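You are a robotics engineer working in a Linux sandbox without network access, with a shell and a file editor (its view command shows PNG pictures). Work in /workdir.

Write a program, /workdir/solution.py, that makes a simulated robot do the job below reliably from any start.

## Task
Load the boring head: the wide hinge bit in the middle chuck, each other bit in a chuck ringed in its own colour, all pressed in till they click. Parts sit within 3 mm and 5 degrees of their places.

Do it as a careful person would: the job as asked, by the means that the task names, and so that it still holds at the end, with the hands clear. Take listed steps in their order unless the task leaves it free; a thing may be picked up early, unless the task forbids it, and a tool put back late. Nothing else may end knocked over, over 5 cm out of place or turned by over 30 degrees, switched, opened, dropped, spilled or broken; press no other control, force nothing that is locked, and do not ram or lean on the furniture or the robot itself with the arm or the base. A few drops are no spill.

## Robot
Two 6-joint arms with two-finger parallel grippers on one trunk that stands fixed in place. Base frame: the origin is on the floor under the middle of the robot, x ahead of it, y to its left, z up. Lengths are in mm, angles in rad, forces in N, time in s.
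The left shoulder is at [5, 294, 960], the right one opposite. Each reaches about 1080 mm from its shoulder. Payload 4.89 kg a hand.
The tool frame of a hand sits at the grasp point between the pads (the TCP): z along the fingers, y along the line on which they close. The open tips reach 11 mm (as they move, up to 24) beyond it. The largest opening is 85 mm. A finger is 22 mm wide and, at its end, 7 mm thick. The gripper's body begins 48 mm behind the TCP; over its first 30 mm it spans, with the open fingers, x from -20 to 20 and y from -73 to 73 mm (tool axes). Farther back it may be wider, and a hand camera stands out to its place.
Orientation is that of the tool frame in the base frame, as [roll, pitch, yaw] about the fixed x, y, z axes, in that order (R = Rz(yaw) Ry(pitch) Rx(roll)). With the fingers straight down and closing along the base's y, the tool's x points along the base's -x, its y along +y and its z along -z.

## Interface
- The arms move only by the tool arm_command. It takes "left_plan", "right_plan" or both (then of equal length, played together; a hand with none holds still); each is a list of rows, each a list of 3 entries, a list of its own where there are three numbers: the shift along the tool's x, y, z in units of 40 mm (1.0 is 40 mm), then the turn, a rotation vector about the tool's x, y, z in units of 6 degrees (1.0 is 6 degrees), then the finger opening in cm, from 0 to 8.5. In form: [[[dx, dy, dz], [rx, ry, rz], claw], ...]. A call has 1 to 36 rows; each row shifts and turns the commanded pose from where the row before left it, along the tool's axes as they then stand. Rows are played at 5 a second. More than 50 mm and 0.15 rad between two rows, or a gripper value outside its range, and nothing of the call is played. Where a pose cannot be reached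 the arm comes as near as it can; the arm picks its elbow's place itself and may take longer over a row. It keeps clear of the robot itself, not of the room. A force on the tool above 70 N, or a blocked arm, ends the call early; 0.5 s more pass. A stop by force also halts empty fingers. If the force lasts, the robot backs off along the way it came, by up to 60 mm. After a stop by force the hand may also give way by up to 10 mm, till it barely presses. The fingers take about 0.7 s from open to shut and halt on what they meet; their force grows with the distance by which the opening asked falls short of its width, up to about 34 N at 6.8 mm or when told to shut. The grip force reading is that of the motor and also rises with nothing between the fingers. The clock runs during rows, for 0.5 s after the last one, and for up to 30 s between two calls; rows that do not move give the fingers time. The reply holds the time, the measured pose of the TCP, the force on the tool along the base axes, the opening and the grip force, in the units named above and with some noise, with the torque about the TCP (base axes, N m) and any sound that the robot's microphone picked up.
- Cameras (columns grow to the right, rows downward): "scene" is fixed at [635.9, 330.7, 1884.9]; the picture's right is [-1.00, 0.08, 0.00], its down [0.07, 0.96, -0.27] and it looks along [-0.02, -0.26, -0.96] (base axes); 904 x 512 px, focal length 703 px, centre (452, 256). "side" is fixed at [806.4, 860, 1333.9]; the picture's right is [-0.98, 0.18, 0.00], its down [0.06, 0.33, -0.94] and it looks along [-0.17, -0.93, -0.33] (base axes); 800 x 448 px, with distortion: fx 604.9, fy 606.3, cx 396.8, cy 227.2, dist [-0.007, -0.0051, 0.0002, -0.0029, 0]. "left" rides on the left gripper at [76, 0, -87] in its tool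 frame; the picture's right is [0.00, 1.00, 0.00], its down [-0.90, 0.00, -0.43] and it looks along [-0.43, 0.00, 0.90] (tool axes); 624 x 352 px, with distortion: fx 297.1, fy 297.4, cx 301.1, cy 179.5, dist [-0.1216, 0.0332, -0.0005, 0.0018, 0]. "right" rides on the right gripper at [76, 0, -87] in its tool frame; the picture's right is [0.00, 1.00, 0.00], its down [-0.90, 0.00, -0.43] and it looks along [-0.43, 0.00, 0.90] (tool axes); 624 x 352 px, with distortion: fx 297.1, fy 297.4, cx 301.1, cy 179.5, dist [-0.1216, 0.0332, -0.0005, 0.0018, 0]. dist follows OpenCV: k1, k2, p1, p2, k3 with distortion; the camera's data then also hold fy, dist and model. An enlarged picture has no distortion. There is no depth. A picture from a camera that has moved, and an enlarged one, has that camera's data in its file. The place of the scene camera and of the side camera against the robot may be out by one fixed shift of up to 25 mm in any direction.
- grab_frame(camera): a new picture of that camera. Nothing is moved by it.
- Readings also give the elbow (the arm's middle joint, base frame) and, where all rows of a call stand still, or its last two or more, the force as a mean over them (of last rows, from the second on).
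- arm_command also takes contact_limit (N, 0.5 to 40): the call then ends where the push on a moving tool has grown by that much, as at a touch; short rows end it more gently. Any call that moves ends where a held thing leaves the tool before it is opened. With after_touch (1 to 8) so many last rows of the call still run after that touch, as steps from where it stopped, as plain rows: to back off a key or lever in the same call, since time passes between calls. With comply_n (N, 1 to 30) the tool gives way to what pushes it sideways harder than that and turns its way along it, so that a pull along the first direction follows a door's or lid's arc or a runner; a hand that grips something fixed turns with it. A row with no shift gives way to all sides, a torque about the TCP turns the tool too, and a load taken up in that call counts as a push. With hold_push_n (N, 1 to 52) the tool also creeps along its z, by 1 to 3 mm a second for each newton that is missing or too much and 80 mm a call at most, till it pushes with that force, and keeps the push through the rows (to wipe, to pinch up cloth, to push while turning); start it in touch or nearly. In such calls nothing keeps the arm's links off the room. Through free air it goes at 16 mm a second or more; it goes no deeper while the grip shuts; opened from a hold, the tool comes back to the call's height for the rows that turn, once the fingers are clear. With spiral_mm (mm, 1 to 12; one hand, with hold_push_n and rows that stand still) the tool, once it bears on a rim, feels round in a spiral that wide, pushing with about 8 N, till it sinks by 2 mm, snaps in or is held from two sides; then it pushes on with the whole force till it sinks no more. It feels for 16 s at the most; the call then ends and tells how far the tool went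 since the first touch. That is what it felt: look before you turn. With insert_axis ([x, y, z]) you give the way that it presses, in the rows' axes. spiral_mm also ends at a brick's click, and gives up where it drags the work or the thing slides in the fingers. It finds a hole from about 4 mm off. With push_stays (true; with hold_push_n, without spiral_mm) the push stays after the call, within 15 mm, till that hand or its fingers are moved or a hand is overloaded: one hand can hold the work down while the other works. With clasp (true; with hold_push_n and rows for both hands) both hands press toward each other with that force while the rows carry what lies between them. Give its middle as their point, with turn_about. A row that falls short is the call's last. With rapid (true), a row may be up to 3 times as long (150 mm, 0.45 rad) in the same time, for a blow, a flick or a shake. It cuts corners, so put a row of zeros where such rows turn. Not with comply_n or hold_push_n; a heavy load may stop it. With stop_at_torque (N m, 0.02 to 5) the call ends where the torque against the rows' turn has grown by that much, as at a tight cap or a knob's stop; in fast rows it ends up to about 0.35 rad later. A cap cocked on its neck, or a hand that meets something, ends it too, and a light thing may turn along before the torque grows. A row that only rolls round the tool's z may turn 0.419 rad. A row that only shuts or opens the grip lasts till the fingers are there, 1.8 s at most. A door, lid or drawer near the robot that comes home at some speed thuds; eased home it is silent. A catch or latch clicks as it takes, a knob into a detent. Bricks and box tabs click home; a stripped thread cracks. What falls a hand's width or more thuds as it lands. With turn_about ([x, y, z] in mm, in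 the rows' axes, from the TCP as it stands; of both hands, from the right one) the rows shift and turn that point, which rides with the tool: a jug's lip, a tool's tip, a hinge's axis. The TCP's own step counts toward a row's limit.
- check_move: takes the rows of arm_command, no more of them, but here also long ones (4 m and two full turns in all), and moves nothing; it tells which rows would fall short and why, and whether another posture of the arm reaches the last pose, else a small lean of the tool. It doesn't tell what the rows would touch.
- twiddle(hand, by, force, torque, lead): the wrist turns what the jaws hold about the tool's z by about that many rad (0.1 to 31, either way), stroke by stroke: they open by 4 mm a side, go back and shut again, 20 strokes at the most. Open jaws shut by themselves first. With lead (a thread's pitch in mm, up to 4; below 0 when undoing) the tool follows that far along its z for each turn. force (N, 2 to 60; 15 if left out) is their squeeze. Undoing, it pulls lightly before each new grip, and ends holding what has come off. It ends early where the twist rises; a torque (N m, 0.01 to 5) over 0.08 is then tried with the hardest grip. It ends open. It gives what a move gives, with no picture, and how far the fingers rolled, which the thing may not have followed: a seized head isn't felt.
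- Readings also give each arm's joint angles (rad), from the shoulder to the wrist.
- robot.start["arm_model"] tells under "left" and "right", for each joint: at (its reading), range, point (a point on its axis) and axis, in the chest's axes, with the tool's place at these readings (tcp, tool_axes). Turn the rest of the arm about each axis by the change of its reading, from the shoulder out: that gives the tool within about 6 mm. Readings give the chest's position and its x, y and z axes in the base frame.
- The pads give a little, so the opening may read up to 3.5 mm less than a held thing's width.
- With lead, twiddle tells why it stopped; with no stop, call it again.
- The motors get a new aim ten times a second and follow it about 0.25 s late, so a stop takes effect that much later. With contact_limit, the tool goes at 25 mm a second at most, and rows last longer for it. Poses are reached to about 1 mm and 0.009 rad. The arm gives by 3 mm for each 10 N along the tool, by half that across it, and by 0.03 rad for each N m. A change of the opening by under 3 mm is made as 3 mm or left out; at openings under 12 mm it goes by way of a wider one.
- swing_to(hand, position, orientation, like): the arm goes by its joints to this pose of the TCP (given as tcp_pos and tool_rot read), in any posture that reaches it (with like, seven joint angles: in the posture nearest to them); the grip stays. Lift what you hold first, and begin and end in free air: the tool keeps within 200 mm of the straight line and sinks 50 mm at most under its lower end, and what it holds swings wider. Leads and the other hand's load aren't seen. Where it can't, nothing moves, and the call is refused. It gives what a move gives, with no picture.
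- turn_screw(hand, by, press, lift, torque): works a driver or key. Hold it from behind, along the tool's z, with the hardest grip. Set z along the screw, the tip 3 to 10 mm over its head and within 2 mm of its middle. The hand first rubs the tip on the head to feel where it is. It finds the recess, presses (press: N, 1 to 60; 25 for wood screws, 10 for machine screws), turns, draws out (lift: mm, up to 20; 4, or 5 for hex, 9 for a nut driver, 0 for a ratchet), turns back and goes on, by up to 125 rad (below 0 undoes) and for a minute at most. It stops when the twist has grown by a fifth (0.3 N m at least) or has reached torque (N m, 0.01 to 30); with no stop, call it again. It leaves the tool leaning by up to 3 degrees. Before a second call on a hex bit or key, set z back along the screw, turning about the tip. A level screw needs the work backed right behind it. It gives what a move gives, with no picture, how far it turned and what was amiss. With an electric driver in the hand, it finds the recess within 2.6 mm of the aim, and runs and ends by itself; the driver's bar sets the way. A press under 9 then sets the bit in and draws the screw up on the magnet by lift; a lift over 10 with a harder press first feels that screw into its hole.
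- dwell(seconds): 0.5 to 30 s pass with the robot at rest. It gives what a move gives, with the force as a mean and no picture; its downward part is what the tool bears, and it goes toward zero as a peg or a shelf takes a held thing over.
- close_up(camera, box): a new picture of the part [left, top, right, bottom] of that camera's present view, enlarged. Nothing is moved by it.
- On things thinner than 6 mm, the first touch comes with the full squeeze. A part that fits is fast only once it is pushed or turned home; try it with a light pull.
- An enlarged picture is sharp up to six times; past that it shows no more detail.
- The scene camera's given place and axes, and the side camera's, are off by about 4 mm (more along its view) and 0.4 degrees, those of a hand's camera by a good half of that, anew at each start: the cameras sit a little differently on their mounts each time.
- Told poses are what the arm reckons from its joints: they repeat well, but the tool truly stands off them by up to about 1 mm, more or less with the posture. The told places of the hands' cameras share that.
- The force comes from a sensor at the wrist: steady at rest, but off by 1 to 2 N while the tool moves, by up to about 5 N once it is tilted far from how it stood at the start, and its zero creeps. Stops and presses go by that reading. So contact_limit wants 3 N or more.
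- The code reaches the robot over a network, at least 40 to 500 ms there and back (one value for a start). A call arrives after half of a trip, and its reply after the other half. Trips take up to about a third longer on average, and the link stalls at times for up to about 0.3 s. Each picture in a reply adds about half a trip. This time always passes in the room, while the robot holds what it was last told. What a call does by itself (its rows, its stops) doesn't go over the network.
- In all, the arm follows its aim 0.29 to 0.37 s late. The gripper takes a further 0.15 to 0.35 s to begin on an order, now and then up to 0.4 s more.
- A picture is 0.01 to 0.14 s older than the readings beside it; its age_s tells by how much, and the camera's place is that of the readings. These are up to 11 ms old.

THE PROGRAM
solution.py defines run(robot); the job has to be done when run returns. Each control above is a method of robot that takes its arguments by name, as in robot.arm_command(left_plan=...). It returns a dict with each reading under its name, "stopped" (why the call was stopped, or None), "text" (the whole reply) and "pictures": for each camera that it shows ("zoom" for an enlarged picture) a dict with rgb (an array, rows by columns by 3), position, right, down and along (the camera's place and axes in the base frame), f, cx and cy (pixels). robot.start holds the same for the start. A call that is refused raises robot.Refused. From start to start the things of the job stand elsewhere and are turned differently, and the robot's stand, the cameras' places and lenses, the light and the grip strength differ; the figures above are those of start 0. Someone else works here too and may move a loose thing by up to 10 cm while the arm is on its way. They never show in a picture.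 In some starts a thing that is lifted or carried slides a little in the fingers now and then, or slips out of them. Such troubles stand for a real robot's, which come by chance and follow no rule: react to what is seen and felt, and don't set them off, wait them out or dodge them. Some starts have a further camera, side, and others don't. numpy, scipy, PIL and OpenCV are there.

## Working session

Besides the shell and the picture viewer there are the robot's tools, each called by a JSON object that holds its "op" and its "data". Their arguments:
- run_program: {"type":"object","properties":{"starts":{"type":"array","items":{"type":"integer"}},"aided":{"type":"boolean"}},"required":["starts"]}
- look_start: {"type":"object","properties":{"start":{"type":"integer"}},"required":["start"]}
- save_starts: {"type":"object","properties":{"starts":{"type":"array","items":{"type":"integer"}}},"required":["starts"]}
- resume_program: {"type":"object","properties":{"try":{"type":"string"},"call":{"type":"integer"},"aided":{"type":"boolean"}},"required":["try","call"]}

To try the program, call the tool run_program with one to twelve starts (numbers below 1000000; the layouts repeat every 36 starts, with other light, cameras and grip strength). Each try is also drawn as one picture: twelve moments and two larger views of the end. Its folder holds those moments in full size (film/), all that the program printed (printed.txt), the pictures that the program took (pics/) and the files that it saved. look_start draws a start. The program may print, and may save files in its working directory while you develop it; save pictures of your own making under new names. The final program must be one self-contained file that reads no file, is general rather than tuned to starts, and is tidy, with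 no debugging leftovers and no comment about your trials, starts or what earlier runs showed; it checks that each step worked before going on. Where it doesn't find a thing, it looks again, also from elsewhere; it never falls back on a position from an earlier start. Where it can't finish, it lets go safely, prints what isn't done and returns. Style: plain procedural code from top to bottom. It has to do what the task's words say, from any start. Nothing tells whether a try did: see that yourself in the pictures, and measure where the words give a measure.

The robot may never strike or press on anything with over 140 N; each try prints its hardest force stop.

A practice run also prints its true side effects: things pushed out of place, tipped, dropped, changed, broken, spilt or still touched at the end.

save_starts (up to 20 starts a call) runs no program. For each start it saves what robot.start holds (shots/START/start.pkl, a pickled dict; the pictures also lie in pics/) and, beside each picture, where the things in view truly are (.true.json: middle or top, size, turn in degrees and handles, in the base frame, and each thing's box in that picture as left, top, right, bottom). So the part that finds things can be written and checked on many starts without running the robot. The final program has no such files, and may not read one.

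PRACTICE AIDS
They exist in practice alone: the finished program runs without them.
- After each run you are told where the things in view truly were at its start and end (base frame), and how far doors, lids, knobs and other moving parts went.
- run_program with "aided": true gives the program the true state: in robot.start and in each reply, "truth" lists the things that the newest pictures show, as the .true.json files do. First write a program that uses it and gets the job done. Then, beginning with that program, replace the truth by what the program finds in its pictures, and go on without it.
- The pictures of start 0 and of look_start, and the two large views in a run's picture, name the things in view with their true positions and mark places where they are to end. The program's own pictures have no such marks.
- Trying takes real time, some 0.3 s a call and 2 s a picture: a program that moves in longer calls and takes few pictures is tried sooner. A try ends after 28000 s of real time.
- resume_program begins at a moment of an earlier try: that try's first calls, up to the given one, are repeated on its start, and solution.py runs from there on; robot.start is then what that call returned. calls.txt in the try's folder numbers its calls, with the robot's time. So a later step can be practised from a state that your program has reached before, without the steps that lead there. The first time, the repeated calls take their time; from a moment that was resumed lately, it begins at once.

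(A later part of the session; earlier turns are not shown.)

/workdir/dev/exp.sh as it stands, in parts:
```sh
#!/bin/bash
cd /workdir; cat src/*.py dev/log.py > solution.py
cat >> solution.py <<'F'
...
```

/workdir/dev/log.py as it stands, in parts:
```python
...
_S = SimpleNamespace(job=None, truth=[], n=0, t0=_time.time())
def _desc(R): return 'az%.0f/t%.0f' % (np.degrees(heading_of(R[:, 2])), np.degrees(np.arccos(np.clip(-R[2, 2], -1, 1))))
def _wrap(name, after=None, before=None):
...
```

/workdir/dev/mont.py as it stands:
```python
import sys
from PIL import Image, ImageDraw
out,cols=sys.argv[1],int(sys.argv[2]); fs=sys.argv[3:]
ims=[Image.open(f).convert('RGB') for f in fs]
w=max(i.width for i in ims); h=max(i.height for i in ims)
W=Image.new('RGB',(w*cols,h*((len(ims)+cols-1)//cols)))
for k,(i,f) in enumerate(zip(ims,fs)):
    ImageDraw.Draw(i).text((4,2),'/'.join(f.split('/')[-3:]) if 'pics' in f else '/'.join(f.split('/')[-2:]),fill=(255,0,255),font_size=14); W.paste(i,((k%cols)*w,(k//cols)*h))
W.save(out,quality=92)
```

{"op": "run_program", "data": {"starts": [1,2,4,5,6,7,8,9], "aided": true}}

```text
start 1: the program ran to its end; ended at 487 s after 209 calls; force stops 0; side effects: none; picture: runs/014_start1/film.png
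truly, at the start (base frame, mm): red dowel bit middle [711.0, 97.0, 949.0], turned -43.0 degrees; black dowel bit middle [617.0, -4.0, 949.0], turned -43.0 degrees; red dowel bit middle [680.0, 63.0, 949.0], turned -43.0 degrees; hinge bit middle [838.0, 87.0, 915.0], turned -52.0 degrees; red dowel bit middle [586.0, -37.0, 949.0], turned -43.0 degrees; black dowel bit middle [743.0, 131.0, 949.0], turned -43.0 degrees; red dowel bit middle [649.0, 30.0, 949.0], turned -43.0 degrees; bit block middle [680.0, 63.0, 915.0], turned -133.0 degrees; bench dog middle [790.0, -265.0, 898.0], turned -45.0 degrees
truly, at the end (base frame, mm): red dowel bit middle [681.0, -110.0, 1007.0], turned -56.0 degrees; black dowel bit middle [795.0, 3.0, 1007.0], turned -33.0 degrees; red dowel bit middle [727.0, -65.0, 1007.0], turned -51.0 degrees; hinge bit middle [749.0, -42.0, 1006.0], turned -149.0 degrees; red dowel bit middle [817.0, 25.0, 1007.0], turned -48.0 degrees; black dowel bit middle [743.0, 131.0, 949.0], turned -43.0 degrees; red dowel bit middle [772.0, -20.0, 1007.0], turned -33.0 degrees
TH hinge err [1.4 0.2 0.3] tilt 1
   #188 t445 l rows 6 at [ 740.5  -47.2 1078.9] az31/t60 err [-0.2  0.2  0.3] F [-1.9  1.3 -3.7] w 34.9/25  
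   #189 t447 l rows 2 at [ 740.6  -48.  1069.9] az31/t60 err [-0.1 -0.6  0.3] F [-1.6  1.2 -4. ] w 34.9/25  
   #190 t449 l rows 0 at [ 740.9  -47.8 1069.7] az31/t60 err  F [-1.6  1.1 -3.9] w 34.9/25  
   #191 t451 l rows 5 at [ 740.8  -47.9 1060. ] az31/t60 err [-0.1 -0.1  0.8] F [-1.4  1.5 -0.8] w 34.9/25  
   #192 t453 l rows 1 at [ 740.7  -48.1 1055.6] az31/t60 err [-0.2 -0.3 -0.9] F [-1.6  1.  -2.1] w 34.9/25  
   #193 t454 l rows 1 at [ 740.7  -48.1 1055.1] az31/t60 err [0.2 0.3 0.4] F [-1.5  1.4 -1.1] w 34.9/24  
   fit #194 hinge share 0.76 foot [750.6 -42.  976.2] moved [ 0.3 -0.2  0.1] turned 1.3 head -8 slope 88.7 TRUTH hinge err [ 1.5 -0.2  0.5] tilt 1
   #195 t458 l rows 0 at [ 740.7  -48.2 1054.7] az31/t60 err  F [-2.   1.4 -2.8] w 49.0/0  
   #196 t460 l rows 5 at [ 740.9  -48.1 1087.7] az31/t60 err [0.2 0.1 0.2] F [-2.1  1.2 -3.5] w 49.0/0  
   #197 t462 l rows 0 at [ 740.8  -48.1 1087.7] az31/t60 err  F [-2.3  1.3 -3.2] w 13.0/0  
   #198 t464 l rows 2 at [ 737.3  -50.  1079.2] az31/t60 err [ 0.4 -0.3 -0.3] F [-1.5  1.8 -2.6] w 13.0/0  
   #199 t466 l rows 0 at [ 737.3  -49.9 1079.3] az31/t60 err  F [-1.7  1.6 -2.8] w 13.0/0  
   #200 t467 l rows 1 at [ 737.4  -49.6 1076.2] az31/t60 err [0.1 0.3 0.4] F [-2.2  1.6 -2.9] w 13.0/0  
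   #201 t469 l rows 1 at [ 736.9  -49.5 1073.7] az31/t60 err [-0.4  0.1  1. ] F [-2.1  1.6  0.2] w 13.0/1  
   #202 t471 l rows 1 at [ 735.9  -49.4 1072.4] az31/t60 err [-0.9  0.1  2.2] F [-1.9  1.5  4.3] w 13.0/0  
   #203 t473 l rows 1 at [ 736.1  -50.1 1071.4] az31/t60 err [ 0.3 -0.7  2.5] F [-2.5  2.4  8.7] w 13.0/0  
   #204 t475 l rows 1 at [ 736.1  -49.8 1066.6] az31/t60 err [ 0.2  0.1 -1.3] F [-2.   1.6  6.1] w 13.0/0  heard: snap
   #205 t476 l rows 1 at [ 736.2  -49.7 1066.8] az31/t60 err [ 0.7  0.2 -4.6] F [-1.6  1.5 -1.6] w 13.0/0  
   #206 t478 l rows 3 at [ 736.2  -49.7 1085.6] az31/t60 err [-0.7 -0.   0.1] F [-1.9  1.4 -3.5] w 13.0/0  
   #207 t480 l rows 3 at [ 714.1  -63.1 1100.5] az31/t60 err [ 0.2 -0.1 -0.2] F [-1.7  1.5 -2.9] w 60.1/0  
   fit #208 hinge share 0.79 foot [751.3 -41.7 967.4] moved [ 0.9  0.2 -0.2] turned 0.3 head -160 slope 89.7 TRUTH hinge err [2.1 0.3 0.7] tilt 0
   #209 t487 l rows 26 at [ 399.3  449.6 1258.9] az90/t0 err [-0.6  0.2 -1.1] F [ 0.1 -0.1  0. ] w 60.1/0  
Not done: no bit has clicked into chucks [1].
END calls 209 real 558

start 2: the program ran to its end; ended at 411 s after 205 calls; force stops 0; side effects: none; picture: runs/014_start2/film.png
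truly, at the start (base frame, mm): red dowel bit middle [691.0, 67.0, 949.0], turned -45.0 degrees; black dowel bit middle [594.0, -31.0, 949.0], turned -45.0 degrees; red dowel bit middle [659.0, 34.0, 949.0], turned -45.0 degrees; hinge bit middle [856.0, 154.0, 912.0], turned -95.0 degrees; red dowel bit middle [562.0, -64.0, 949.0], turned -45.0 degrees; black dowel bit middle [723.0, 100.0, 949.0], turned -45.0 degrees; red dowel bit middle [626.0, 2.0, 949.0], turned -45.0 degrees; bit block middle [659.0, 34.0, 915.0], turned -135.0 degrees; bench dog middle [790.0, -265.0, 898.0], turned -45.0 degrees
truly, at the end (base frame, mm): red dowel bit middle [682.0, -110.0, 1007.0], turned -57.0 degrees; black dowel bit middle [795.0, 3.0, 1007.0], turned -34.0 degrees; red dowel bit middle [727.0, -65.0, 1007.0], turned -49.0 degrees; hinge bit middle [749.0, -42.0, 1006.0], turned -179.0 degrees; red dowel bit middle [818.0, 25.0, 1007.0], turned -50.0 degrees; black dowel bit middle [724.0, 100.0, 949.0], turned -45.0 degrees; red dowel bit middle [772.0, -20.0, 1007.0], turned -34.0 degrees
 1.4 -0.9  0.3] w 34.7/39  
   #184 t375 l rows 2 at [ 741.7  -49.  1069.5] az31/t50 err [ 0.4 -1.   0.6] F [ 1.4 -1.   0.6] w 34.7/40  
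   #185 t376 l rows 0 at [ 741.7  -48.9 1069.5] az31/t50 err  F [ 1.7 -0.9  0.4] w 34.7/40  
   #186 t379 l rows 5 at [ 740.6  -48.7 1060.5] az31/t50 err [-1.1  0.2  1.5] F [ 1.2 -1.3  4. ] w 34.7/40  
   #187 t380 l rows 1 at [ 740.7  -48.7 1055.9] az31/t50 err [ 0.2  0.1 -1.1] F [ 1.9 -1.2  2.8] w 34.7/40  
   #188 t382 l rows 1 at [ 740.6  -48.9 1054.4] az31/t50 err [-0.2 -0.1  0.5] F [ 1.7 -0.9  3.8] w 34.7/40  
   #189 t383 l rows 1 at [ 740.6  -48.9 1054.4] az31/t50 err [-0.1 -0.   0.6] F [ 1.9 -0.6  3.7] w 34.7/40  
   fit #190 hinge share 0.66 foot [751.7 -43.4 974.2] moved [ 1.6 -0.4 -1.1] turned 0.5 head 174 slope 89.5 TRUTH hinge err [ 2.3 -0.3  0.5] tilt 1
   #191 t386 l rows 0 at [ 740.7  -48.9 1054.4] az31/t50 err  F [ 1.6 -0.7  1.3] w 49.6/0  
   #192 t388 l rows 5 at [ 741.4  -48.7 1087.2] az31/t50 err [ 0.7  0.2 -1.8] F [ 1.6 -0.7  0.7] w 49.6/0  
   #193 t390 l rows 0 at [ 741.5  -48.7 1087.2] az31/t50 err  F [ 1.8 -0.9  0.9] w 12.5/0  
   #194 t391 l rows 2 at [ 740.1  -48.6 1080.8] az31/t50 err [ 0.3  0.3 -0.2] F [ 1.4 -0.9  1. ] w 12.5/0  
   #195 t393 l rows 0 at [ 740.1  -48.6 1080.8] az31/t50 err  F [ 1.8 -0.8  1.3] w 12.5/0  
   #196 t394 l rows 1 at [ 740.2  -48.8 1077.7] az31/t50 err [ 0.1 -0.2  0.4] F [ 1.5 -0.8  1.3] w 12.5/0  
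   #197 t396 l rows 1 at [ 739.   -48.6 1076. ] az31/t50 err [-1.1  0.2  1.8] F [1.3 0.  6. ] w 12.8/0  
   #198 t397 l rows 1 at [ 739.   -48.7 1074.8] az31/t51 err [ 0.1 -0.3  2.3] F [1.1 0.2 9.3] w 12.8/0  
   #199 t399 l rows 1 at [ 738.3  -48.4 1074.2] az30/t51 err [-0.5  0.   2.9] F [ 1.5  0.  13.9] w 12.8/0  
   #200 t400 l rows 1 at [ 738.9  -47.9 1069.6] az30/t51 err [ 0.7  0.3 -1.1] F [ 3.6 -1.3 12. ] w 12.8/1  heard: snap
   #201 t402 l rows 2 at [ 739.1  -47.9 1069.8] az31/t50 err [ 0.9  0.1 -6.1] F [ 2.2 -1.2  2.3] w 12.8/0  
   #202 t403 l rows 3 at [ 739.1  -49.1 1087. ] az31/t50 err [-0.7 -0.2 -0. ] F [ 2.1 -0.3  0.7] w 12.5/0  
   #203 t404 l rows 3 at [ 719.9  -61.3 1105.8] az31/t50 err [ 0.6 -0.5 -0.5] F [ 1.5 -0.9  1.1] w 60.0/0  
   fit #204 hinge share 0.57 foot [750.9 -44.  967.8] moved [ 0.8 -1.   1.1] turned 1.2 head 116 slope 88.8 TRUTH hinge err [ 1.5 -1.2  1.1] tilt 1
   #205 t411 l rows 26 at [ 399.   449.  1260.4] az18/t0 err [-1.1 -0.4  0.4] F [ 0.3 -0.2  0. ] w 60.0/0  
Not done: no bit has clicked into chucks [1].
END calls 205 real 501

start 4: the program ran to its end; ended at 396 s after 217 calls; force stops 0; side effects: none; picture: runs/014_start4/film.png
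truly, at the start (base frame, mm): red dowel bit middle [708.0, 213.0, 949.0], turned -42.0 degrees; black dowel bit middle [615.0, 111.0, 949.0], turned -42.0 degrees; red dowel bit middle [677.0, 179.0, 949.0], turned -42.0 degrees; hinge bit middle [813.0, 251.0, 912.0], turned 164.0 degrees; red dowel bit middle [584.0, 77.0, 949.0], turned -42.0 degrees; black dowel bit middle [738.0, 247.0, 949.0], turned -42.0 degrees; red dowel bit middle [646.0, 145.0, 949.0], turned -42.0 degrees; bit block middle [677.0, 179.0, 915.0], turned -132.0 degrees
truly, at the end (base frame, mm): red dowel bit middle [682.0, 32.0, 1007.0], turned -5.0 degrees; black dowel bit middle [795.0, 144.0, 1007.0], turned 6.0 degrees; red dowel bit middle [727.0, 77.0, 1007.0], turned -45.0 degrees; hinge bit middle [749.0, 99.0, 1006.0], turned -153.0 degrees; red dowel bit middle [817.0, 167.0, 1007.0], turned -32.0 degrees; black dowel bit middle [704.0, 54.0, 1007.0], turned 45.0 degrees; red dowel bit middle [772.0, 122.0, 1007.0], turned 8.0 degrees
5 t362 l rows 6 at [ 742.2   95.5 1082. ] az31/t40 err [-0.1  0.2  0.1] F [1.8 1.1 0.1] w 34.8/27  
   #196 t363 l rows 2 at [ 742.2   95.5 1072.8] az31/t40 err [-0.1  0.2 -0.1] F [2.1 1.4 0. ] w 34.8/27  
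   #197 t364 l rows 0 at [ 742.2   95.5 1073. ] az31/t40 err  F [1.7 1.5 0. ] w 34.8/27  
   #198 t366 l rows 5 at [ 742.6   94.8 1063.8] az31/t40 err [ 0.4 -0.7  1.3] F [2.2 1.1 4.3] w 34.8/27  
   #199 t368 l rows 1 at [ 742.7   95.  1059.3] az31/t40 err [-0.   0.3 -1. ] F [2.7 1.3 3.1] w 34.8/26  
   #200 t369 l rows 1 at [ 742.6   94.8 1057.8] az31/t40 err [-0.4 -0.1 -0.1] F [2.5 1.3 3.1] w 34.8/26  
   #201 t370 l rows 1 at [ 742.5   94.8 1057.7] az31/t40 err [ 0.3 -0.2  1. ] F [2.5 1.8 3.7] w 34.8/27  
   fit #202 hinge share 0.58 foot [751.5 100.  974.5] moved [ 1.5  0.5 -0.4] turned 0.8 head -125 slope 89.2 TRUTH hinge err [2.2 0.5 0.8] tilt 0
   #203 t372 l rows 0 at [ 742.7   95.1 1056.4] az31/t40 err  F [2.1 1.4 1.5] w 48.7/0  
   #204 t374 l rows 5 at [ 742.8   95.  1090.7] az31/t40 err [ 0.1 -0.1 -0.4] F [2.  1.6 0.6] w 48.7/0  
   #205 t376 l rows 0 at [ 742.8   95.  1090.7] az31/t40 err  F [2.  1.5 0.7] w 12.8/0  
   #206 t378 l rows 2 at [ 743.3   95.9 1083.2] az32/t40 err [-0.   0.3  0.1] F [1.7 1.4 1.3] w 12.8/0  
   #207 t379 l rows 0 at [ 743.2   95.9 1083.3] az32/t40 err  F [1.9 1.5 1.2] w 12.8/0  
   #208 t380 l rows 1 at [ 743.2   95.9 1079.1] az32/t40 err [ 0.   0.  -0.7] F [1.8 1.7 1. ] w 12.8/0  
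   #209 t382 l rows 1 at [ 743.1   95.9 1077.3] az32/t40 err [-0.1 -0.1  1.7] F [2.  1.9 4. ] w 12.8/1  
   #210 t383 l rows 1 at [ 742.5   95.8 1076.3] az31/t40 err [-0.6 -0.2  2.5] F [1.8 2.1 9.5] w 12.8/0  
   #211 t385 l rows 1 at [ 742.7   96.4 1075.2] az31/t41 err [0.2 0.4 2.4] F [ 1.7  1.8 12.9] w 12.8/0  
   #212 t386 l rows 1 at [ 742.5   96.  1070.8] az31/t41 err [-0.1 -0.5 -0.9] F [ 2.8  1.2 11.8] w 12.8/0  heard: snap
   #213 t387 l rows 1 at [ 742.6   95.9 1070.9] az32/t40 err [ 0.7  0.3 -4.9] F [2.7 1.3 2.2] w 12.8/0  
   #214 t389 l rows 3 at [ 743.2   95.5 1088.8] az30/t40 err [-0.1 -0.1 -0.3] F [2.1 1.2 0.9] w 12.8/0  
   #215 t391 l rows 3 at [ 726.4   86.2 1111.5] az30/t40 err [-0.2  0.4 -0.3] F [1.8 1.5 0.7] w 60.3/0  
   fit #216 hinge share 0.66 foot [750.9  99.6 967.8] moved [0.8 0.1 0.7] turned 0.5 head 156 slope 89.5 TRUTH hinge err [1.6 0.7 1.1] tilt 1
   #217 t396 l rows 23 at [ 400.8  448.6 1261.5] az90/t0 err [ 0.8 -0.8  1.4] F [-0.8  0.3  0. ] w 60.3/0  
All the bits have clicked in.
END calls 217 real 517

start 5: the program ran to its end; ended at 469 s after 212 calls; force stops 0; side effects: none; picture: runs/014_start5/film.png
truly, at the start (base frame, mm): red dowel bit middle [762.0, 142.0, 949.0], turned -44.0 degrees; black dowel bit middle [666.0, 43.0, 949.0], turned -44.0 degrees; red dowel bit middle [730.0, 109.0, 949.0], turned -44.0 degrees; hinge bit middle [902.0, 248.0, 912.0], turned 124.0 degrees; red dowel bit middle [634.0, 10.0, 949.0], turned -44.0 degrees; black dowel bit middle [794.0, 175.0, 949.0], turned -44.0 degrees; red dowel bit middle [698.0, 76.0, 949.0], turned -44.0 degrees; bit block middle [730.0, 109.0, 915.0], turned -134.0 degrees
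truly, at the end (base frame, mm): red dowel bit middle [752.0, -39.0, 1007.0], turned -2.0 degrees; black dowel bit middle [865.0, 74.0, 1007.0], turned 2.0 degrees; red dowel bit middle [798.0, 6.0, 1007.0], turned -47.0 degrees; hinge bit middle [820.0, 29.0, 1006.0], turned -163.0 degrees; red dowel bit middle [888.0, 97.0, 1007.0], turned -35.0 degrees; black dowel bit middle [775.0, -17.0, 1006.0], turned 47.0 degrees; red dowel bit middle [843.0, 51.0, 1007.0], turned 2.0 degrees
 err [0.2 0.5 0. ] F [ 2.  -0.5 -0.6] w 34.0/40  
   #191 t427 l rows 2 at [ 813.1   22.8 1072.4] az30/t40 err [-0.3 -0.9  0.1] F [ 1.9 -0.2 -0.2] w 34.0/42  
   #192 t429 l rows 0 at [ 813.2   22.8 1072.2] az30/t40 err  F [ 2.2 -0.5 -0.3] w 34.0/41  
   #193 t432 l rows 5 at [ 813.    23.4 1063.2] az30/t40 err [-0.2  0.6  1.5] F [1.7 0.2 3.4] w 34.0/40  
   #194 t433 l rows 1 at [ 812.7   23.3 1058.5] az30/t40 err [-0.1 -0.3 -1.2] F [ 3.1 -0.4  2.1] w 34.0/41  
   #195 t435 l rows 1 at [ 812.6   23.3 1058. ] az30/t40 err [-0.4 -0.   0.7] F [ 3.3 -0.2  2.7] w 34.0/40  
   #196 t437 l rows 1 at [ 812.6   23.5 1057.3] az30/t40 err [ 0.5  0.5 -0.2] F [ 3.2 -0.3  2.5] w 34.0/41  
   fit #197 hinge share 0.68 foot [821.1  28.6 974.9] moved [ 0.2  0.4 -1. ] turned 0.2 head 48 slope 89.8 TRUTH hinge err [ 1.2 -0.3  1.2] tilt 0
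   #198 t439 l rows 0 at [ 812.6   23.5 1056.3] az30/t40 err  F [ 2.6 -0.6  0.4] w 48.8/0  
   #199 t442 l rows 5 at [ 812.5   23.6 1091.8] az30/t40 err [-0.1  0.1  0. ] F [ 2.4 -0.6  0.3] w 48.8/0  
   #200 t444 l rows 0 at [ 812.6   23.6 1091.7] az30/t40 err  F [ 2.5 -0.8  0.1] w 12.8/0  
   #201 t446 l rows 2 at [ 814.6   23.5 1083.8] az30/t40 err [ 0.5 -0.8  0. ] F [ 2.4 -0.1  0.6] w 12.8/0  
   #202 t447 l rows 0 at [ 814.6   23.5 1083.9] az30/t40 err  F [ 2.1 -0.9  0.6] w 12.8/0  
   #203 t449 l rows 1 at [ 814.3   23.9 1080.1] az30/t40 err [-0.3  0.4 -0.3] F [ 2.6 -0.5  0.8] w 12.8/0  
   #204 t451 l rows 1 at [ 814.3   23.5 1078.4] az30/t40 err [-0.1 -0.5  1.8] F [ 2.3 -1.3  3.6] w 12.8/0  
   #205 t452 l rows 1 at [ 814.    23.1 1077.4] az30/t41 err [-0.4 -0.3  2.5] F [ 2.7 -0.9  7.1] w 12.8/0  
   #206 t454 l rows 1 at [ 814.4   23.8 1076. ] az30/t41 err [0.2 0.7 2.1] F [ 2.4 -0.6 12.4] w 12.8/0  
   #207 t456 l rows 1 at [ 813.6   23.2 1071.3] az30/t41 err [-0.9 -0.7 -1.2] F [ 2.7 -1.5  9.9] w 12.8/0  heard: snap
   #208 t457 l rows 1 at [ 813.7   23.2 1071.4] az30/t40 err [ 1.6  0.4 -4.8] F [ 3.5 -1.3  3.3] w 12.8/0  
   #209 t459 l rows 3 at [ 813.8   24.2 1089.3] az30/t40 err [-0.3 -0.1 -0.5] F [ 2.6 -0.8  0.2] w 12.8/0  
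   #210 t462 l rows 3 at [ 796.7   14.8 1112.1] az30/t40 err [-0.4  0.4 -0.1] F [ 2.7 -0.9  0.1] w 60.0/0  
   fit #211 hinge share 0.72 foot [821.2  28.5 967.4] moved [ 0.3  0.3 -0.3] turned 0.1 head 106 slope 89.9 TRUTH hinge err [ 1.2 -0.5  0.7] tilt 0
   #212 t468 l rows 26 at [ 401.5  449.9 1261.9] az167/t0 err [1.5 0.5 2. ] F [0.3 0.1 0.4] w 60.0/0  
All the bits have clicked in.
END calls 212 real 565

start 6: the program ran to its end; ended at 407 s after 194 calls; force stops 0; side effects: none; picture: runs/014_start6/film.png
truly, at the start (base frame, mm): red dowel bit middle [783.0, 111.0, 949.0], turned -55.0 degrees; black dowel bit middle [670.0, 32.0, 949.0], turned -55.0 degrees; red dowel bit middle [746.0, 85.0, 949.0], turned -55.0 degrees; hinge bit middle [855.0, 224.0, 912.0], turned 160.0 degrees; red dowel bit middle [633.0, 5.0, 949.0], turned -55.0 degrees; black dowel bit middle [821.0, 138.0, 949.0], turned -55.0 degrees; red dowel bit middle [708.0, 58.0, 949.0], turned -55.0 degrees; bit block middle [746.0, 85.0, 915.0], turned -145.0 degrees
truly, at the end (base frame, mm): red dowel bit middle [717.0, -75.0, 1007.0], turned -69.0 degrees; black dowel bit middle [830.0, 38.0, 1007.0], turned -44.0 degrees; red dowel bit middle [762.0, -29.0, 1007.0], turned -64.0 degrees; hinge bit middle [855.0, 224.0, 912.0], turned 160.0 degrees; red dowel bit middle [853.0, 61.0, 1007.0], turned -54.0 degrees; black dowel bit middle [821.0, 137.0, 949.0], turned -55.0 degrees; red dowel bit middle [807.0, 16.0, 1007.0], turned -45.0 degrees
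 196.8, 905. ])), (0.82, array([537.5, -44.5, 905. ])), (0.79, array([889.6, 267.9, 905. ])), (0.79, array([1008.4,  128.9,  905. ]))]
   fit #178 hinge share 0.76 foot [829.5 195.  906.1] moved [ 4.2 -1.8  1.1] turned 6.9 head 49 slope 10.1 TRUTH hinge err [-0.2  0.2  1. ] tilt 80
PLAN left w35 axis [-0.9  0.  -0.5] pick az-121/t20 -5.1 total -10.7 
Trouble: no clear way for the hand
   #179 t367 l rows 4 at [ 400.2  449.5 1304.9] az-119/t0 err [ 0.4  0.4 -0.7] F [ 0.1 -0.3  0.3] w 74.5/0  
   #180 t369 l rows 7 at [ 399.6  449.5 1260.5] az-119/t0 err [-0.4  0.3  0.5] F [ 0.  -0.5  0.8] w 74.5/0  
LOAD 3 call 180 real 489
   rack #182 [746.3  84.1 930.3] 34.93 share 0.47 oooooxo []
RACK (array([746.3,  84.1, 930.3]), np.float64(0.6096290244446985)) [('black', array([821.7, 136.7, 910.3]))]
   lying [(0.84, array([825.3, 196.8, 905. ])), (0.82, array([537.5, -44.5, 905. ])), (0.79, array([889.6, 267.9, 905. ])), (0.79, array([1008.4,  128.9,  905. ]))]
   fit #184 hinge share 0.76 foot [829.7 195.4 905.7] moved [ 4.4 -1.5  0.8] turned 6.8 head 49 slope 9.9 TRUTH hinge err [0.2 0.5 0.5] tilt 80
PLAN left w35 axis [-0.9  0.  -0.5] pick az-120/t21 -5.4 total -11.0 
PLAN left w12 axis [0. 1. 0.] pick az16/t12 -2.9 total -14.3 to [793.8 160.5 905. ] h80
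Trouble: no clear way for the hand
   #186 t386 l rows 4 at [ 399.8  449.4 1306.1] az-119/t0 err [ 0.1 -0.3  0.6] F [-0.3 -0.1  0.3] w 74.5/0  
   #187 t388 l rows 7 at [ 400.1  449.5 1259.9] az-4/t0 err [ 0.1  0.3 -0.1] F [0.7 0.2 0.4] w 74.5/0  
LOAD 3 call 187 real 528
   rack #189 [746.8  83.4 930.3] 35.85 share 0.48 oooooxo []
RACK (array([746.8,  83.4, 930.3]), np.float64(0.6257332783532299)) [('black', array([821.3, 137.3, 910.3]))]
   lying [(0.84, array([825.3, 196.8, 905. ])), (0.83, array([537.5, -44.5, 905. ])), (0.79, array([889.6, 267.9, 905. ])), (0.79, array([1008.4,  128.9,  905. ]))]
   fit #191 hinge share 0.75 foot [830.  195.4 905.2] moved [ 4.7 -1.4  0.2] turned 6.8 head 49 slope 10.0 TRUTH hinge err [0.5 0.6 0. ] tilt 80
PLAN left w35 axis [-0.9  0.  -0.5] pick az-120/t20 -5.5 total -11.1 
PLAN left w12 axis [0. 1. 0.] pick az17/t12 -2.9 total -14.3 to [794.9 162.5 905. ] h80
Trouble: no clear way for the hand
   #193 t405 l rows 4 at [ 400.   449.4 1304.3] az-4/t0 err [ 0.2 -0.1 -0.6] F [ 1.   0.  -0.2] w 74.5/0  
   #194 t407 l rows 7 at [ 399.6  449.2 1260.6] az153/t0 err [-0.4  0.   0.6] F [0.1 0.6 0.7] w 74.5/0  
Not done: no bit has clicked into chucks [1, 3].
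END calls 194 real 560

start 7: the program ran to its end; ended at 62 s after 25 calls; force stops 0; side effects: head bit is still touched; picture: runs/014_start7/film.png
truly, at the start (base frame, mm): red dowel bit middle [813.0, 218.0, 949.0], turned -43.0 degrees; black dowel bit middle [718.0, 118.0, 949.0], turned -43.0 degrees; red dowel bit middle [781.0, 185.0, 949.0], turned -43.0 degrees; hinge bit middle [862.0, 366.0, 912.0], turned 143.0 degrees; red dowel bit middle [686.0, 85.0, 949.0], turned -43.0 degrees; black dowel bit middle [844.0, 252.0, 949.0], turned -43.0 degrees; red dowel bit middle [749.0, 151.0, 949.0], turned -43.0 degrees
truly, at the end (base frame, mm): red dowel bit middle [813.0, 218.0, 949.0], turned -43.0 degrees; black dowel bit middle [718.0, 118.0, 949.0], turned -43.0 degrees; red dowel bit middle [781.0, 185.0, 949.0], turned -43.0 degrees; hinge bit middle [862.0, 366.0, 912.0], turned 143.0 degrees; red dowel bit middle [373.0, 448.0, 1214.0], turned -25.0 degrees; black dowel bit middle [844.0, 252.0, 949.0], turned -43.0 degrees; red dowel bit middle [749.0, 151.0, 949.0], turned -43.0 degrees
[812.7, 218.9, 909.7])), ('black', array([844.4, 252.2, 909.7]))]
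PLAN left w8 axis [-0.5  0.  -0.9] pick az-15/t30 -2.7 total -6.3 
   #15 t40 l rows 22 at [ 652.4   93.3 1025.7] az-15/t30 err [-0.6 -1.   1. ] F [-0.1  1.9  0.3] w 47.2/0  
   fit #16 red share 0.62 foot [688.2  84.4 909.7] moved [ 2.2 -1.   0. ] turned 0.0 head 0 slope 90.0 TRUTH red d err [ 2.2 -0.6  0. ] tilt 0
   #17 t43 l rows 6 at [ 660.5   94.8 1016.8] az-21/t30 err [ 0.2  0.3 -0. ] F [-0.2  1.6  0. ] w 22.4/0  
   #18 t46 l rows 8 at [681.9  86.8 977.9] az-20/t30 err [ 0.4 -0.   0. ] F [-0.5  1.7 -0.1] w 22.4/0 contact_limit 
   #19 t48 l rows 0 at [681.8  86.8 977.9] az-20/t30 err  F [-0.5  1.7 -0.2] w 7.2/33  
   #20 t50 l rows 4 at [ 681.6   86.9 1008.3] az-20/t30 err [-0.2  0.1  0.4] F [ 0.   1.7 -1.2] w 7.5/33  
   #21 t53 l rows 12 at [ 845.9  134.  1075.3] az-10/t30 err [-0.3  0.7  0.4] F [-0.8  1.7 -0.8] w 7.5/33  
   fit #22 red share 0.23 foot [ 852.1  132.8 1005. ] moved [-0.  -0.1 -2.1] turned 0.2 head 2 slope 89.6 TRUTH red d err [ 7.4 -1.2 19.3] tilt 10
   fit #22 red share 0.25 foot [ 849.1  133.2 1006.2] moved [-3.   0.3 -0.9] turned 2.7 head -6 slope 86.9 TRUTH red d err [ 6.3 -1.  20.4] tilt 10
   fit #22 red share 0.24 foot [ 863.2  131.3 1006.4] moved [-0.1  0.3 -1.8] turned 0.3 head 171 slope 78.1 TRUTH red d err [10.2 -1.5 19.8] tilt 10
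   fit #22 red share 0.28 foot [ 839.6  134.7 1004.6] moved [-1.4 -0.2 -3.8] turned 0.6 head -11 slope 77.0 TRUTH red d err [ 3.4 -1.  17.9] tilt 10
   fit #22 red share 0.27 foot [ 875.1  128.6 1012.6] moved [ 1.2 -0.4  1. ] turned 1.8 head 170 slope 64.6 TRUTH red d err [13.5 -2.5 23.2] tilt 10
   fit #22 red share 0.28 foot [ 830.9  136.5 1014. ] moved [ 0.5 -0.3  2. ] turned 0.6 head -11 slope 66.2 TRUTH red d err [ 1.5 -0.5 24.9] tilt 10
   fit #22 red share 0.28 foot [ 883.3  128.3 1012.5] moved [-0.3  1.1 -4.7] turned 1.5 head 170 slope 53.0 TRUTH red d err [15.  -1.7 18.9] tilt 10
   fit #22 red share 0.31 foot [ 817.9  139.8 1021.6] moved [-2.9  1.3  3.9] turned 3.5 head -11 slope 50.1 TRUTH red d err [-2.3  1.1 26.8] tilt 10
Trouble: the red bit is not to be seen in the fingers
   #23 t56 l rows 4 at [ 846.1  133.7 1100.1] az-10/t30 err [ 0.2 -0.3 -0.2] F [ 0.1  1.2 -0.7] w 7.5/33  
Trouble: there is no place to lay the bit down
   #25 t62 l rows 24 at [ 398.4  448.  1257.6] az-16/t0 err [-1.5 -1.4 -2.5] F [ 0.2 -0.7 -0.5] w 7.5/33  
Not done: no bit has clicked into chucks [0, 1, 2, 3, 4, 5, 6].
END calls 25 real 87

start 8: the program ran to its end; ended at 462 s after 213 calls; force stops 0; side effects: none; picture: runs/014_start8/film.png
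truly, at the start (base frame, mm): red dowel bit middle [682.0, 118.0, 949.0], turned -48.0 degrees; black dowel bit middle [579.0, 26.0, 949.0], turned -48.0 degrees; red dowel bit middle [648.0, 87.0, 949.0], turned -48.0 degrees; hinge bit middle [744.0, 227.0, 912.0], turned 124.0 degrees; red dowel bit middle [545.0, -5.0, 949.0], turned -48.0 degrees; black dowel bit middle [716.0, 149.0, 949.0], turned -48.0 degrees; red dowel bit middle [613.0, 57.0, 949.0], turned -48.0 degrees; bit block middle [648.0, 87.0, 915.0], turned -138.0 degrees; bench dog middle [720.0, -265.0, 898.0], turned -45.0 degrees
truly, at the end (base frame, mm): red dowel bit middle [611.0, -111.0, 1007.0], turned -58.0 degrees; black dowel bit middle [724.0, 3.0, 1007.0], turned -37.0 degrees; red dowel bit middle [656.0, -65.0, 1007.0], turned -57.0 degrees; hinge bit middle [679.0, -43.0, 1006.0], turned -132.0 degrees; red dowel bit middle [747.0, 25.0, 1007.0], turned -52.0 degrees; black dowel bit middle [716.0, 149.0, 949.0], turned -48.0 degrees; red dowel bit middle [701.0, -20.0, 1007.0], turned -42.0 degrees
.4] F [-0.7 -2.8 -2.3] w 34.0/45  
   #192 t424 l rows 2 at [ 672.8  -47.  1070.4] az31/t40 err [-0.1 -0.2 -0.5] F [-0.3 -2.2 -2.4] w 34.0/45  
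   #193 t426 l rows 0 at [ 672.7  -47.  1070.4] az30/t40 err  F [-0.3 -2.2 -2.5] w 34.0/45  
   #194 t428 l rows 5 at [ 672.8  -46.8 1061.8] az31/t40 err [0.1 0.2 1.9] F [-0.6  0.3  1.8] w 34.0/45  
   #195 t430 l rows 1 at [ 672.6  -46.4 1057.5] az31/t40 err [-0.1 -0.4 -0.8] F [ 0.2 -2.   0.1] w 34.0/45  
   #196 t432 l rows 1 at [ 672.5  -46.5 1055.7] az30/t40 err [-0.2 -0.2 -0.2] F [ 0.6 -2.3  0.9] w 34.0/45  
   #197 t433 l rows 1 at [ 672.4  -46.5 1055.6] az31/t40 err [0.3 0.5 0.9] F [ 0.4 -2.6  1.5] w 34.0/44  
   fit #198 hinge share 0.66 foot [680.4 -41.7 974.6] moved [0.6 1.3 0. ] turned 0.9 head -112 slope 89.1 TRUTH hinge err [ 1.2 -0.2  0.9] tilt 0
   #199 t436 l rows 0 at [ 672.6  -46.4 1053.8] az31/t40 err  F [-0.5 -2.5 -1.5] w 48.8/0  
   #200 t438 l rows 5 at [ 672.5  -46.7 1091.3] az30/t40 err [-0.1 -0.3  0.4] F [-0.6 -2.7 -1.9] w 48.8/0  
   #201 t440 l rows 0 at [ 672.5  -46.7 1091.3] az30/t40 err  F [-0.7 -2.4 -1.9] w 12.8/0  
   #202 t441 l rows 2 at [ 673.4  -46.5 1082.5] az31/t40 err [ 0.3  0.3 -0.4] F [-0.2 -2.2 -1. ] w 12.8/0  
   #203 t443 l rows 0 at [ 673.4  -46.4 1082.5] az31/t40 err  F [-0.1 -2.4 -1.3] w 12.8/0  
   #204 t445 l rows 1 at [ 673.8  -47.3 1079.2] az31/t40 err [ 0.4 -0.9  0.2] F [-0.2 -2.4 -1.2] w 12.8/0  
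   #205 t446 l rows 1 at [ 673.4  -47.2 1077.5] az31/t40 err [-0.4  0.1  1.8] F [-0.7 -2.   2.5] w 12.8/0  
   #206 t448 l rows 1 at [ 673.   -47.2 1076.3] az31/t40 err [-0.2 -0.1  2.3] F [-0.6 -2.   6.9] w 12.8/0  
   #207 t450 l rows 1 at [ 672.3  -47.7 1075.4] az31/t41 err [-0.6 -0.6  2.6] F [-0.6 -2.1 11.9] w 12.8/0  
   #208 t451 l rows 1 at [ 672.8  -47.2 1070.7] az31/t40 err [ 0.6  0.4 -1.2] F [ 0.8 -1.9  9. ] w 12.8/0  heard: snap
   #209 t453 l rows 1 at [ 673.2  -47.9 1070.7] az31/t40 err [ 0.5  0.4 -5.7] F [-0.2 -1.7  0.1] w 12.8/1  
   #210 t454 l rows 3 at [ 672.6  -46.8 1088.8] az30/t40 err [-0.5  0.  -0.1] F [ 0.  -2.1 -1.9] w 12.8/0  
   #211 t456 l rows 3 at [ 655.8  -56.4 1112.2] az30/t40 err [-0.2  0.1  0.4] F [ 0.2 -2.6 -1.2] w 59.6/0  
   fit #212 hinge share 0.68 foot [680.2 -42.6 967.1] moved [0.4 0.4 0.3] turned 0.1 head 106 slope 89.9 TRUTH hinge err [1.1 0.5 0.4] tilt 0
   #213 t462 l rows 25 at [ 399.5  449.3 1259.6] az-58/t0 err [-0.5 -0.1 -0.3] F [-0.5 -0.7  0.3] w 59.6/0  
Not done: no bit has clicked into chucks [1].
END calls 213 real 542

start 9: the program ran to its end; ended at 538 s after 246 calls; force stops 0; side effects: none; picture: runs/014_start9/film.png
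truly, at the start (base frame, mm): red dowel bit middle [771.0, 115.0, 949.0], turned -41.0 degrees; black dowel bit middle [681.0, 10.0, 949.0], turned -41.0 degrees; red dowel bit middle [741.0, 80.0, 949.0], turned -41.0 degrees; hinge bit middle [863.0, 208.0, 912.0], turned 147.0 degrees; red dowel bit middle [651.0, -25.0, 949.0], turned -41.0 degrees; black dowel bit middle [801.0, 150.0, 949.0], turned -41.0 degrees; red dowel bit middle [711.0, 45.0, 949.0], turned -41.0 degrees; bit block middle [741.0, 80.0, 915.0], turned -131.0 degrees
truly, at the end (base frame, mm): red dowel bit middle [681.0, -110.0, 1007.0], turned -53.0 degrees; black dowel bit middle [795.0, 3.0, 1007.0], turned -30.0 degrees; red dowel bit middle [727.0, -65.0, 1007.0], turned -54.0 degrees; hinge bit middle [749.0, -42.0, 1006.0], turned -135.0 degrees; red dowel bit middle [817.0, 26.0, 1007.0], turned -50.0 degrees; black dowel bit middle [800.0, 150.0, 949.0], turned -41.0 degrees; red dowel bit middle [772.0, -20.0, 1007.0], turned -35.0 degrees
3 -2.1] w 34.0/29  
   #225 t500 l rows 5 at [ 744.1  -44.4 1068.5] az31/t40 err [ 0.1 -0.5  7. ] F [-1.7  0.3  9.6] w 34.0/28  
   #226 t502 l rows 2 at [ 744.4  -44.1 1072.2] az31/t40 err [ 0.3  0.3 -6.8] F [-1.3  0.  -1.7] w 34.0/29  
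   #227 t504 l rows 5 at [ 742.3  -46.1 1062.4] az31/t40 err [ 1.  -0.1  0.7] F [-0.3 -0.4  1.4] w 34.0/28  
   #228 t506 l rows 1 at [ 742.1  -46.2 1060.7] az31/t40 err [-0.5 -0.   1.8] F [-0.6 -0.1  5.3] w 34.0/29  
   #229 t508 l rows 1 at [ 742.3  -46.4 1055.5] az31/t40 err [-0.  -0.2 -1.7] F [-0.2  0.   2.5] w 34.0/29  
   #230 t509 l rows 1 at [ 742.3  -46.4 1055.4] az31/t40 err [ 0.6  0.3 -0.2] F [-0.2  0.   2.4] w 34.0/29  
   fit #231 hinge share 0.68 foot [750.7 -41.6 974.2] moved [0.8 0.4 0. ] turned 0.3 head -109 slope 89.7 TRUTH hinge err [1.6 0.2 0.5] tilt 0
   #232 t511 l rows 0 at [ 742.   -46.3 1054.8] az31/t40 err  F [-1.1 -0.4 -0.5] w 49.0/0  
   #233 t513 l rows 5 at [ 741.9  -46.7 1091.6] az31/t40 err [-0.1 -0.4  0.1] F [-0.7 -0.1 -0.6] w 49.0/0  
   #234 t516 l rows 0 at [ 741.9  -46.7 1091.5] az31/t40 err  F [-0.6 -0.4 -0.5] w 12.9/0  
   #235 t517 l rows 2 at [ 743.3  -45.1 1083. ] az31/t40 err [ 0.1  0.7 -0.5] F [-1.2 -0.5 -0.4] w 12.9/0  
   #236 t518 l rows 0 at [ 743.2  -45.1 1083.1] az31/t40 err  F [-1.1 -0.4 -0.3] w 12.9/0  
   #237 t520 l rows 1 at [ 743.2  -45.1 1080.1] az31/t40 err [0.  0.  0.5] F [-1.  -0.4 -0.5] w 12.9/0  
   #238 t522 l rows 1 at [ 743.1  -45.7 1077.5] az31/t40 err [-0.1 -0.6  0.9] F [-1.3  0.2  3. ] w 12.9/0  
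   #239 t523 l rows 1 at [ 743.1  -45.  1076.5] az31/t40 err [0.1 0.5 2.5] F [-1.4  0.7  6.9] w 13.3/1  
   #240 t525 l rows 1 at [ 742.7  -45.  1075.5] az31/t40 err [-0.3 -0.3  2.5] F [-1.3  0.6 10.5] w 13.3/0  
   #241 t526 l rows 1 at [ 742.7  -44.8 1070.7] az31/t40 err [ 0.1 -0.1 -1.3] F [ 0.1 -0.3  9.9] w 13.3/0  heard: snap
   #242 t528 l rows 1 at [ 742.7  -44.8 1070.8] az31/t40 err [ 0.3  0.5 -5. ] F [-0.9 -0.4  0.6] w 12.9/0  
   #243 t529 l rows 3 at [ 743.4  -46.7 1089.6] az31/t40 err [ 0.2 -0.9  0.1] F [-1.1 -0.2 -0.9] w 12.9/0  
   #244 t532 l rows 3 at [ 726.4  -55.9 1112.1] az31/t40 err [-0.5  0.7 -0.5] F [-0.6 -0.1 -0.7] w 59.8/0  
   fit #245 hinge share 0.75 foot [750.2 -42.  967.3] moved [ 0.3  0.  -0.1] turned 0.4 head 176 slope 89.6 TRUTH hinge err [0.9 0.  0.6] tilt 1
   #246 t538 l rows 26 at [ 400.9  448.1 1262.8] az90/t0 err [ 0.8 -1.2  2.9] F [-1.  -0.5 -0.2] w 59.8/0  
Not done: no bit has clicked into chucks [1].
END calls 246 real 661
```

```bash
cd /workdir; sed -n 1,12p /tmp/mon.txt | cut -c1-100; python3 - <<'E'
s=open('dev/log.py').read()
s=s.replace("def _desc(R)","""_print = print
def print(*a, **k):
    with open('log.txt', 'a') as f: _print(*a, file=f)
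    if str(a[0]).startswith(('Trouble', 'Not done', 'All the', 'END', 'CRASH')): _print(*a, '(#%d)' % _S.n)
def _desc(R)""",1)
open('dev/log.py','w').write(s)
E
grep -c . runs/014_start2/printed.txt; grep -n -A14 "LOAD 1" runs/014_start2/printed.txt | cut -c1-200 | head -30; for s in 1 6 8 9; do grep Trouble runs/014_start$s/printed.txt | sort | uniq -c; done
```

```text
19:10:09
Mem:            3984         329        3455          13         422        3654
    1 root      10 -10   66120  13764   9888 S   5.0   0.3   0:22.14 process_a+
    2 root      20   0       0      0      0 S   0.0   0.0   0:00.00 kthreadd
    3 root      20   0       0      0      0 S   0.0   0.0   0:00.00 pool_work+
19:10:39
Mem:            3984         320        3464          13         423        3664
    1 root      10 -10   65428  13144   9888 S   0.0   0.3   0:22.19 process_a+
    2 root      20   0       0      0      0 S   0.0   0.0   0:00.00 kthreadd
    3 root      20   0       0      0      0 S   0.0   0.0   0:00.00 pool_work+
19:11:09
Mem:            3984         319        3464          13         423        3664
247
127:LOAD 1 call 114 real 258
128-PLAN right w8 axis [-0.5  0.  -0.9] pick az45/t30 -2.9 total -5.8 
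129-   #115 t207 r rows 13 at [ 700.    75.2 1024.2] az46/t30 err [ 0.6  0.2 -0.5] F [-0.3  0.3  0.6] w 47.2/0  
130-   fit #116 black share 0.69 foot [724.3 100.8 909.7] moved [0.7 1.5 0. ] turned 0.0 head 0 slope 90.0 TRUTH black err [0.3 0.8 0. ] tilt 0
131-Trouble: the black bit is not where it was
132-   #117 t209 r rows 4 at [ 684.2   58.9 1063.4] az45/t30 err [-0.2 -0.4  0.1] F [ 0.1  0.9 -0.4] w 47.2/0  
133-   #118 t215 r rows 26 at [ 398.2 -448.6 1259.9] az4/t1 err [-1.9  0.8 -0.1] F [ 0.   0.4 -0.1] w 47.2/0  
134:LOAD 1 call 118 real 269
135-   rack #120 [658.6  34.4 929.7] 44.85 share 0.52 ooooxxo []
136-RACK (array([658.6,  34.4, 929.7]), np.float64(0.7828416101266216)) [('red', array([691.2,  66.8, 909.7])), ('black', array([723.8,  99.3, 909.7]))]
137-PLAN right w8 axis [-0.5  0.  -0.9] pick az45/t30 -2.9 total -5.8 
138-   #121 t224 r rows 27 at [ 698.3   75.  1022.1] az45/t30 err [-1.3 -0.1 -2.6] F [0.  0.4 0.1] w 47.2/0  
139-   fit #122 black share 0.72 foot [724.3 100.7 909.7] moved [0.5 1.4 0. ] turned 0.0 head 0 slope 90.0 TRUTH black err [0.3 0.7 0. ] tilt 0
140-Trouble: the black bit is not where it was
141-   #123 t226 r rows 4 at [ 682.8   59.3 1061.1] az45/t30 err [ 0.1  0.1 -0.2] F [ 0.6  1.1 -0.3] w 47.2/0  
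142-   #124 t232 r rows 26 at [ 401.1 -449.9 1258.7] az22/t0 err [ 1.  -0.5 -1.3] F [-0.3  0.5 -0.3] w 47.2/0  
143:LOAD 1 call 124 real 288
144-   rack #126 [658.7  34.3 929.7] 44.90 share 0.51 ooooxxo []
145-RACK (array([658.7,  34.3, 929.7]), np.float64(0.7837142924178234)) [('red', array([691.3,  66.8, 909.7])), ('black', array([723.8,  99.3, 909.7]))]
146-PLAN right w8 axis [-0.5  0.  -0.9] pick az45/t30 -2.9 total -5.8 
147-   #127 t240 r rows 27 at [ 699.9   73.7 1023.6] az45/t30 err [ 0.3 -1.3 -1.1] F [-0.4  0.1  0.3] w 47.2/0  
148-   fit #128 black share 0.69 foot [724.1 100.9 909.7] moved [0.2 1.6 0. ] turned 0.0 head 0 slope 90.0 TRUTH black err [0.1 0.9 0. ] tilt 0
149-Trouble: the black bit is not where it was
150-   #129 t242 r rows 4 at [ 683.7   58.2 1063. ] az45/t30 err [-0.3  0.3  0.3] F [0.  0.8 0. ] w 47.2/0  
151-   #130 t248 r rows 26 at [ 401.6 -450.4 1259.1] az4/t0 err [ 1.5 -1.  -0.9] F [-0.6  1.1  0.5] w 47.2/0  
152:LOAD 1 call 130 real 307
153-   rack #132 [658.5  34.4 929.7] 44.75 share 0.51 ooooxxo []
154-RACK (array([658.5,  34.4, 929.7]), np.float64(0.7810530035928167)) [('red', array([691.2,  66.8, 909.7])), ('black', array([723.9,  99.2, 909.7]))]
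155-PLAN right w8 axis [-0.5  0.  -0.9] pick az45/t30 -2.9 total -5.8 
156-   #133 t257 r rows 27 at [ 700.2   73.8 1022.9] az45/t30 err [ 0.6 -1.2 -1.8] F [-0.5  0.7  0.2] w 47.2/0  
      5 Trouble: the black bit is not where it was
      5 Trouble: no clear way for the hand
      5 Trouble: the black bit is not where it was
      5 Trouble: the black bit is not where it was
      4 Trouble: no clear way for the hand
      5 Trouble: the black bit is not where it was
```

```bash
cd /workdir && python3 dev/mont.py dev/m.jpg 2 runs/014_start2/f116.jpg runs/014_start7/f022.jpg runs/014_start7/f016.jpg runs/014_start9/f231.jpg; grep -E "fit #2[01][0-9]|#2[012][0-9] " runs/014_start9/printed.txt | cut -c1-200 | sed -n 4,34p
```

```text
   fit #203 hinge share 0.63 foot [846.5 242.9 905.7] moved [-0.9  1.8  0.6] turned 2.7 head -64 slope 8.4 TRUTH hinge err [ 0.2 -0.2 -0.5] tilt 80
   #204 t443 l rows 7 at [887.6 196.1 990.8] az-114/t12 err [-0.1  0.3  0.2] F [-0.8 -0.4  0.4] w 20.4/0  
   #205 t446 l rows 8 at [884.6 187.1 946.1] az-111/t12 err [ 0.5  0.2 -0.5] F [-0.5 -0.4  0.5] w 20.4/0 contact_limit 
   #206 t448 l rows 0 at [884.7 186.2 945.7] az-111/t12 err  F [-0.8  0.1  0.4] w 11.9/29  
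   #207 t450 l rows 3 at [884.2 186.7 965.8] az-111/t12 err [-0.5  0.5  0.1] F [-1.1 -0.1 -1.3] w 11.9/28  
   #208 t457 l rows 32 at [868.2 284.5 968. ] az53/t15 err [ 0.2 -0.1  0.3] F [-1.   0.  -1.2] w 11.9/28  
   #209 t460 l rows 15 at [867.8 284.7 945.5] az54/t15 err [-0.2  0.1  5.8] F [-1.1  0.  -0.6] w 11.9/29 contact_limit stopped in row 15 (left hand): the force on the tool changed by as much as was as
   #210 t462 l rows 0 at [867.8 284.6 945.5] az54/t15 err  F [-0.9 -0.3 -0.2] w 26.5/0  
   #211 t464 l rows 4 at [860.7 275.1 989. ] az54/t15 err [-0.1 -0.   0.1] F [-1.3 -0.1 -0.5] w 26.5/0  
   #212 t471 l rows 23 at [ 863.3  368.9 1014.7] az-79/t39 err [0.2 0.3 1. ] F [-0.6 -0.6  0.4] w 74.1/0  
   fit #213 hinge share 0.83 foot [892.1 221.7 905.2] moved [ 1.5 -0.7  0.1] turned 1.9 head 98 slope 9.9 TRUTH hinge err [ 0.5  0.1 -0. ] tilt 80
   fit #213 hinge share 0.83 foot [892.1 221.7 905.2] moved [0.  5.6 0.1] turned 2.5 head 98 slope 9.8 TRUTH hinge err [ 0.5  0.  -0.1] tilt 80
   #214 t474 l rows 8 at [877.5 328.8 961.8] az-84/t40 err [-0.4 -0.4 -0.2] F [-0.6 -0.1  0.4] w 49.0/0  
   #215 t477 l rows 8 at [881.  299.9 927.1] az-84/t40 err [ 0.1 -0.4 -0.5] F [-0.6 -0.4  0.9] w 49.0/0 contact_limit 
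   #216 t479 l rows 0 at [881.  300.  927.3] az-84/t40 err  F [-0.4  0.   1.1] w 34.0/28  
   #217 t481 l rows 3 at [881.3 299.7 947.5] az-84/t40 err [ 0.3 -0.3  0.2] F [-0.4 -0.5 -1.1] w 34.0/29  
   #218 t488 l rows 32 at [ 742.7  -45.7 1088.3] az31/t40 err [-0.3  0.4 -0.6] F [-1.2 -0.4 -1.4] w 34.0/29  
   fit #219 hinge share 0.65 foot [ 749.9  -41.6 1007.1] moved [ 0.1 -0.2  0.3] turned 0.5 head -76 slope 89.4 TRUTH hinge err [-0.1 -1.   1.4] tilt 1
   fit #219 hinge share 0.75 foot [ 751.2  -40.8 1006.6] moved [ 1.5  0.6 -0.2] turned 0.5 head -80 slope 89.4 TRUTH hinge err [ 1.3 -0.2  0.9] tilt 1
   #220 t491 l rows 6 at [ 742.8  -46.2 1080.1] az30/t40 err [ 0.2 -0.7 -0.5] F [-1.2 -0.1 -1.4] w 34.0/29  
   #221 t493 l rows 2 at [ 742.8  -44.8 1072.1] az31/t40 err [0.2 0.7 0.5] F [-1.3 -0.1 -1.4] w 34.0/29  
   #222 t494 l rows 0 at [ 742.8  -44.8 1072.2] az31/t40 err  F [-1.4 -0.2 -1.3] w 34.0/29  
   #223 t496 l rows 5 at [ 742.2  -44.8 1068.6] az31/t40 err [-0.6  0.   6.9] F [-2.   0.2  9.9] w 34.0/29  
   #224 t498 l rows 2 at [ 742.5  -44.8 1072. ] az31/t40 err [ 0.3  0.  -7.1] F [-1.  -0.3 -2.1] w 34.0/29  
   #225 t500 l rows 5 at [ 744.1  -44.4 1068.5] az31/t40 err [ 0.1 -0.5  7. ] F [-1.7  0.3  9.6] w 34.0/28  
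   #226 t502 l rows 2 at [ 744.4  -44.1 1072.2] az31/t40 err [ 0.3  0.3 -6.8] F [-1.3  0.  -1.7] w 34.0/29  
   #227 t504 l rows 5 at [ 742.3  -46.1 1062.4] az31/t40 err [ 1.  -0.1  0.7] F [-0.3 -0.4  1.4] w 34.0/28  
   #228 t506 l rows 1 at [ 742.1  -46.2 1060.7] az31/t40 err [-0.5 -0.   1.8] F [-0.6 -0.1  5.3] w 34.0/29  
   #229 t508 l rows 1 at [ 742.3  -46.4 1055.5] az31/t40 err [-0.  -0.2 -1.7] F [-0.2  0.   2.5] w 34.0/29  
```

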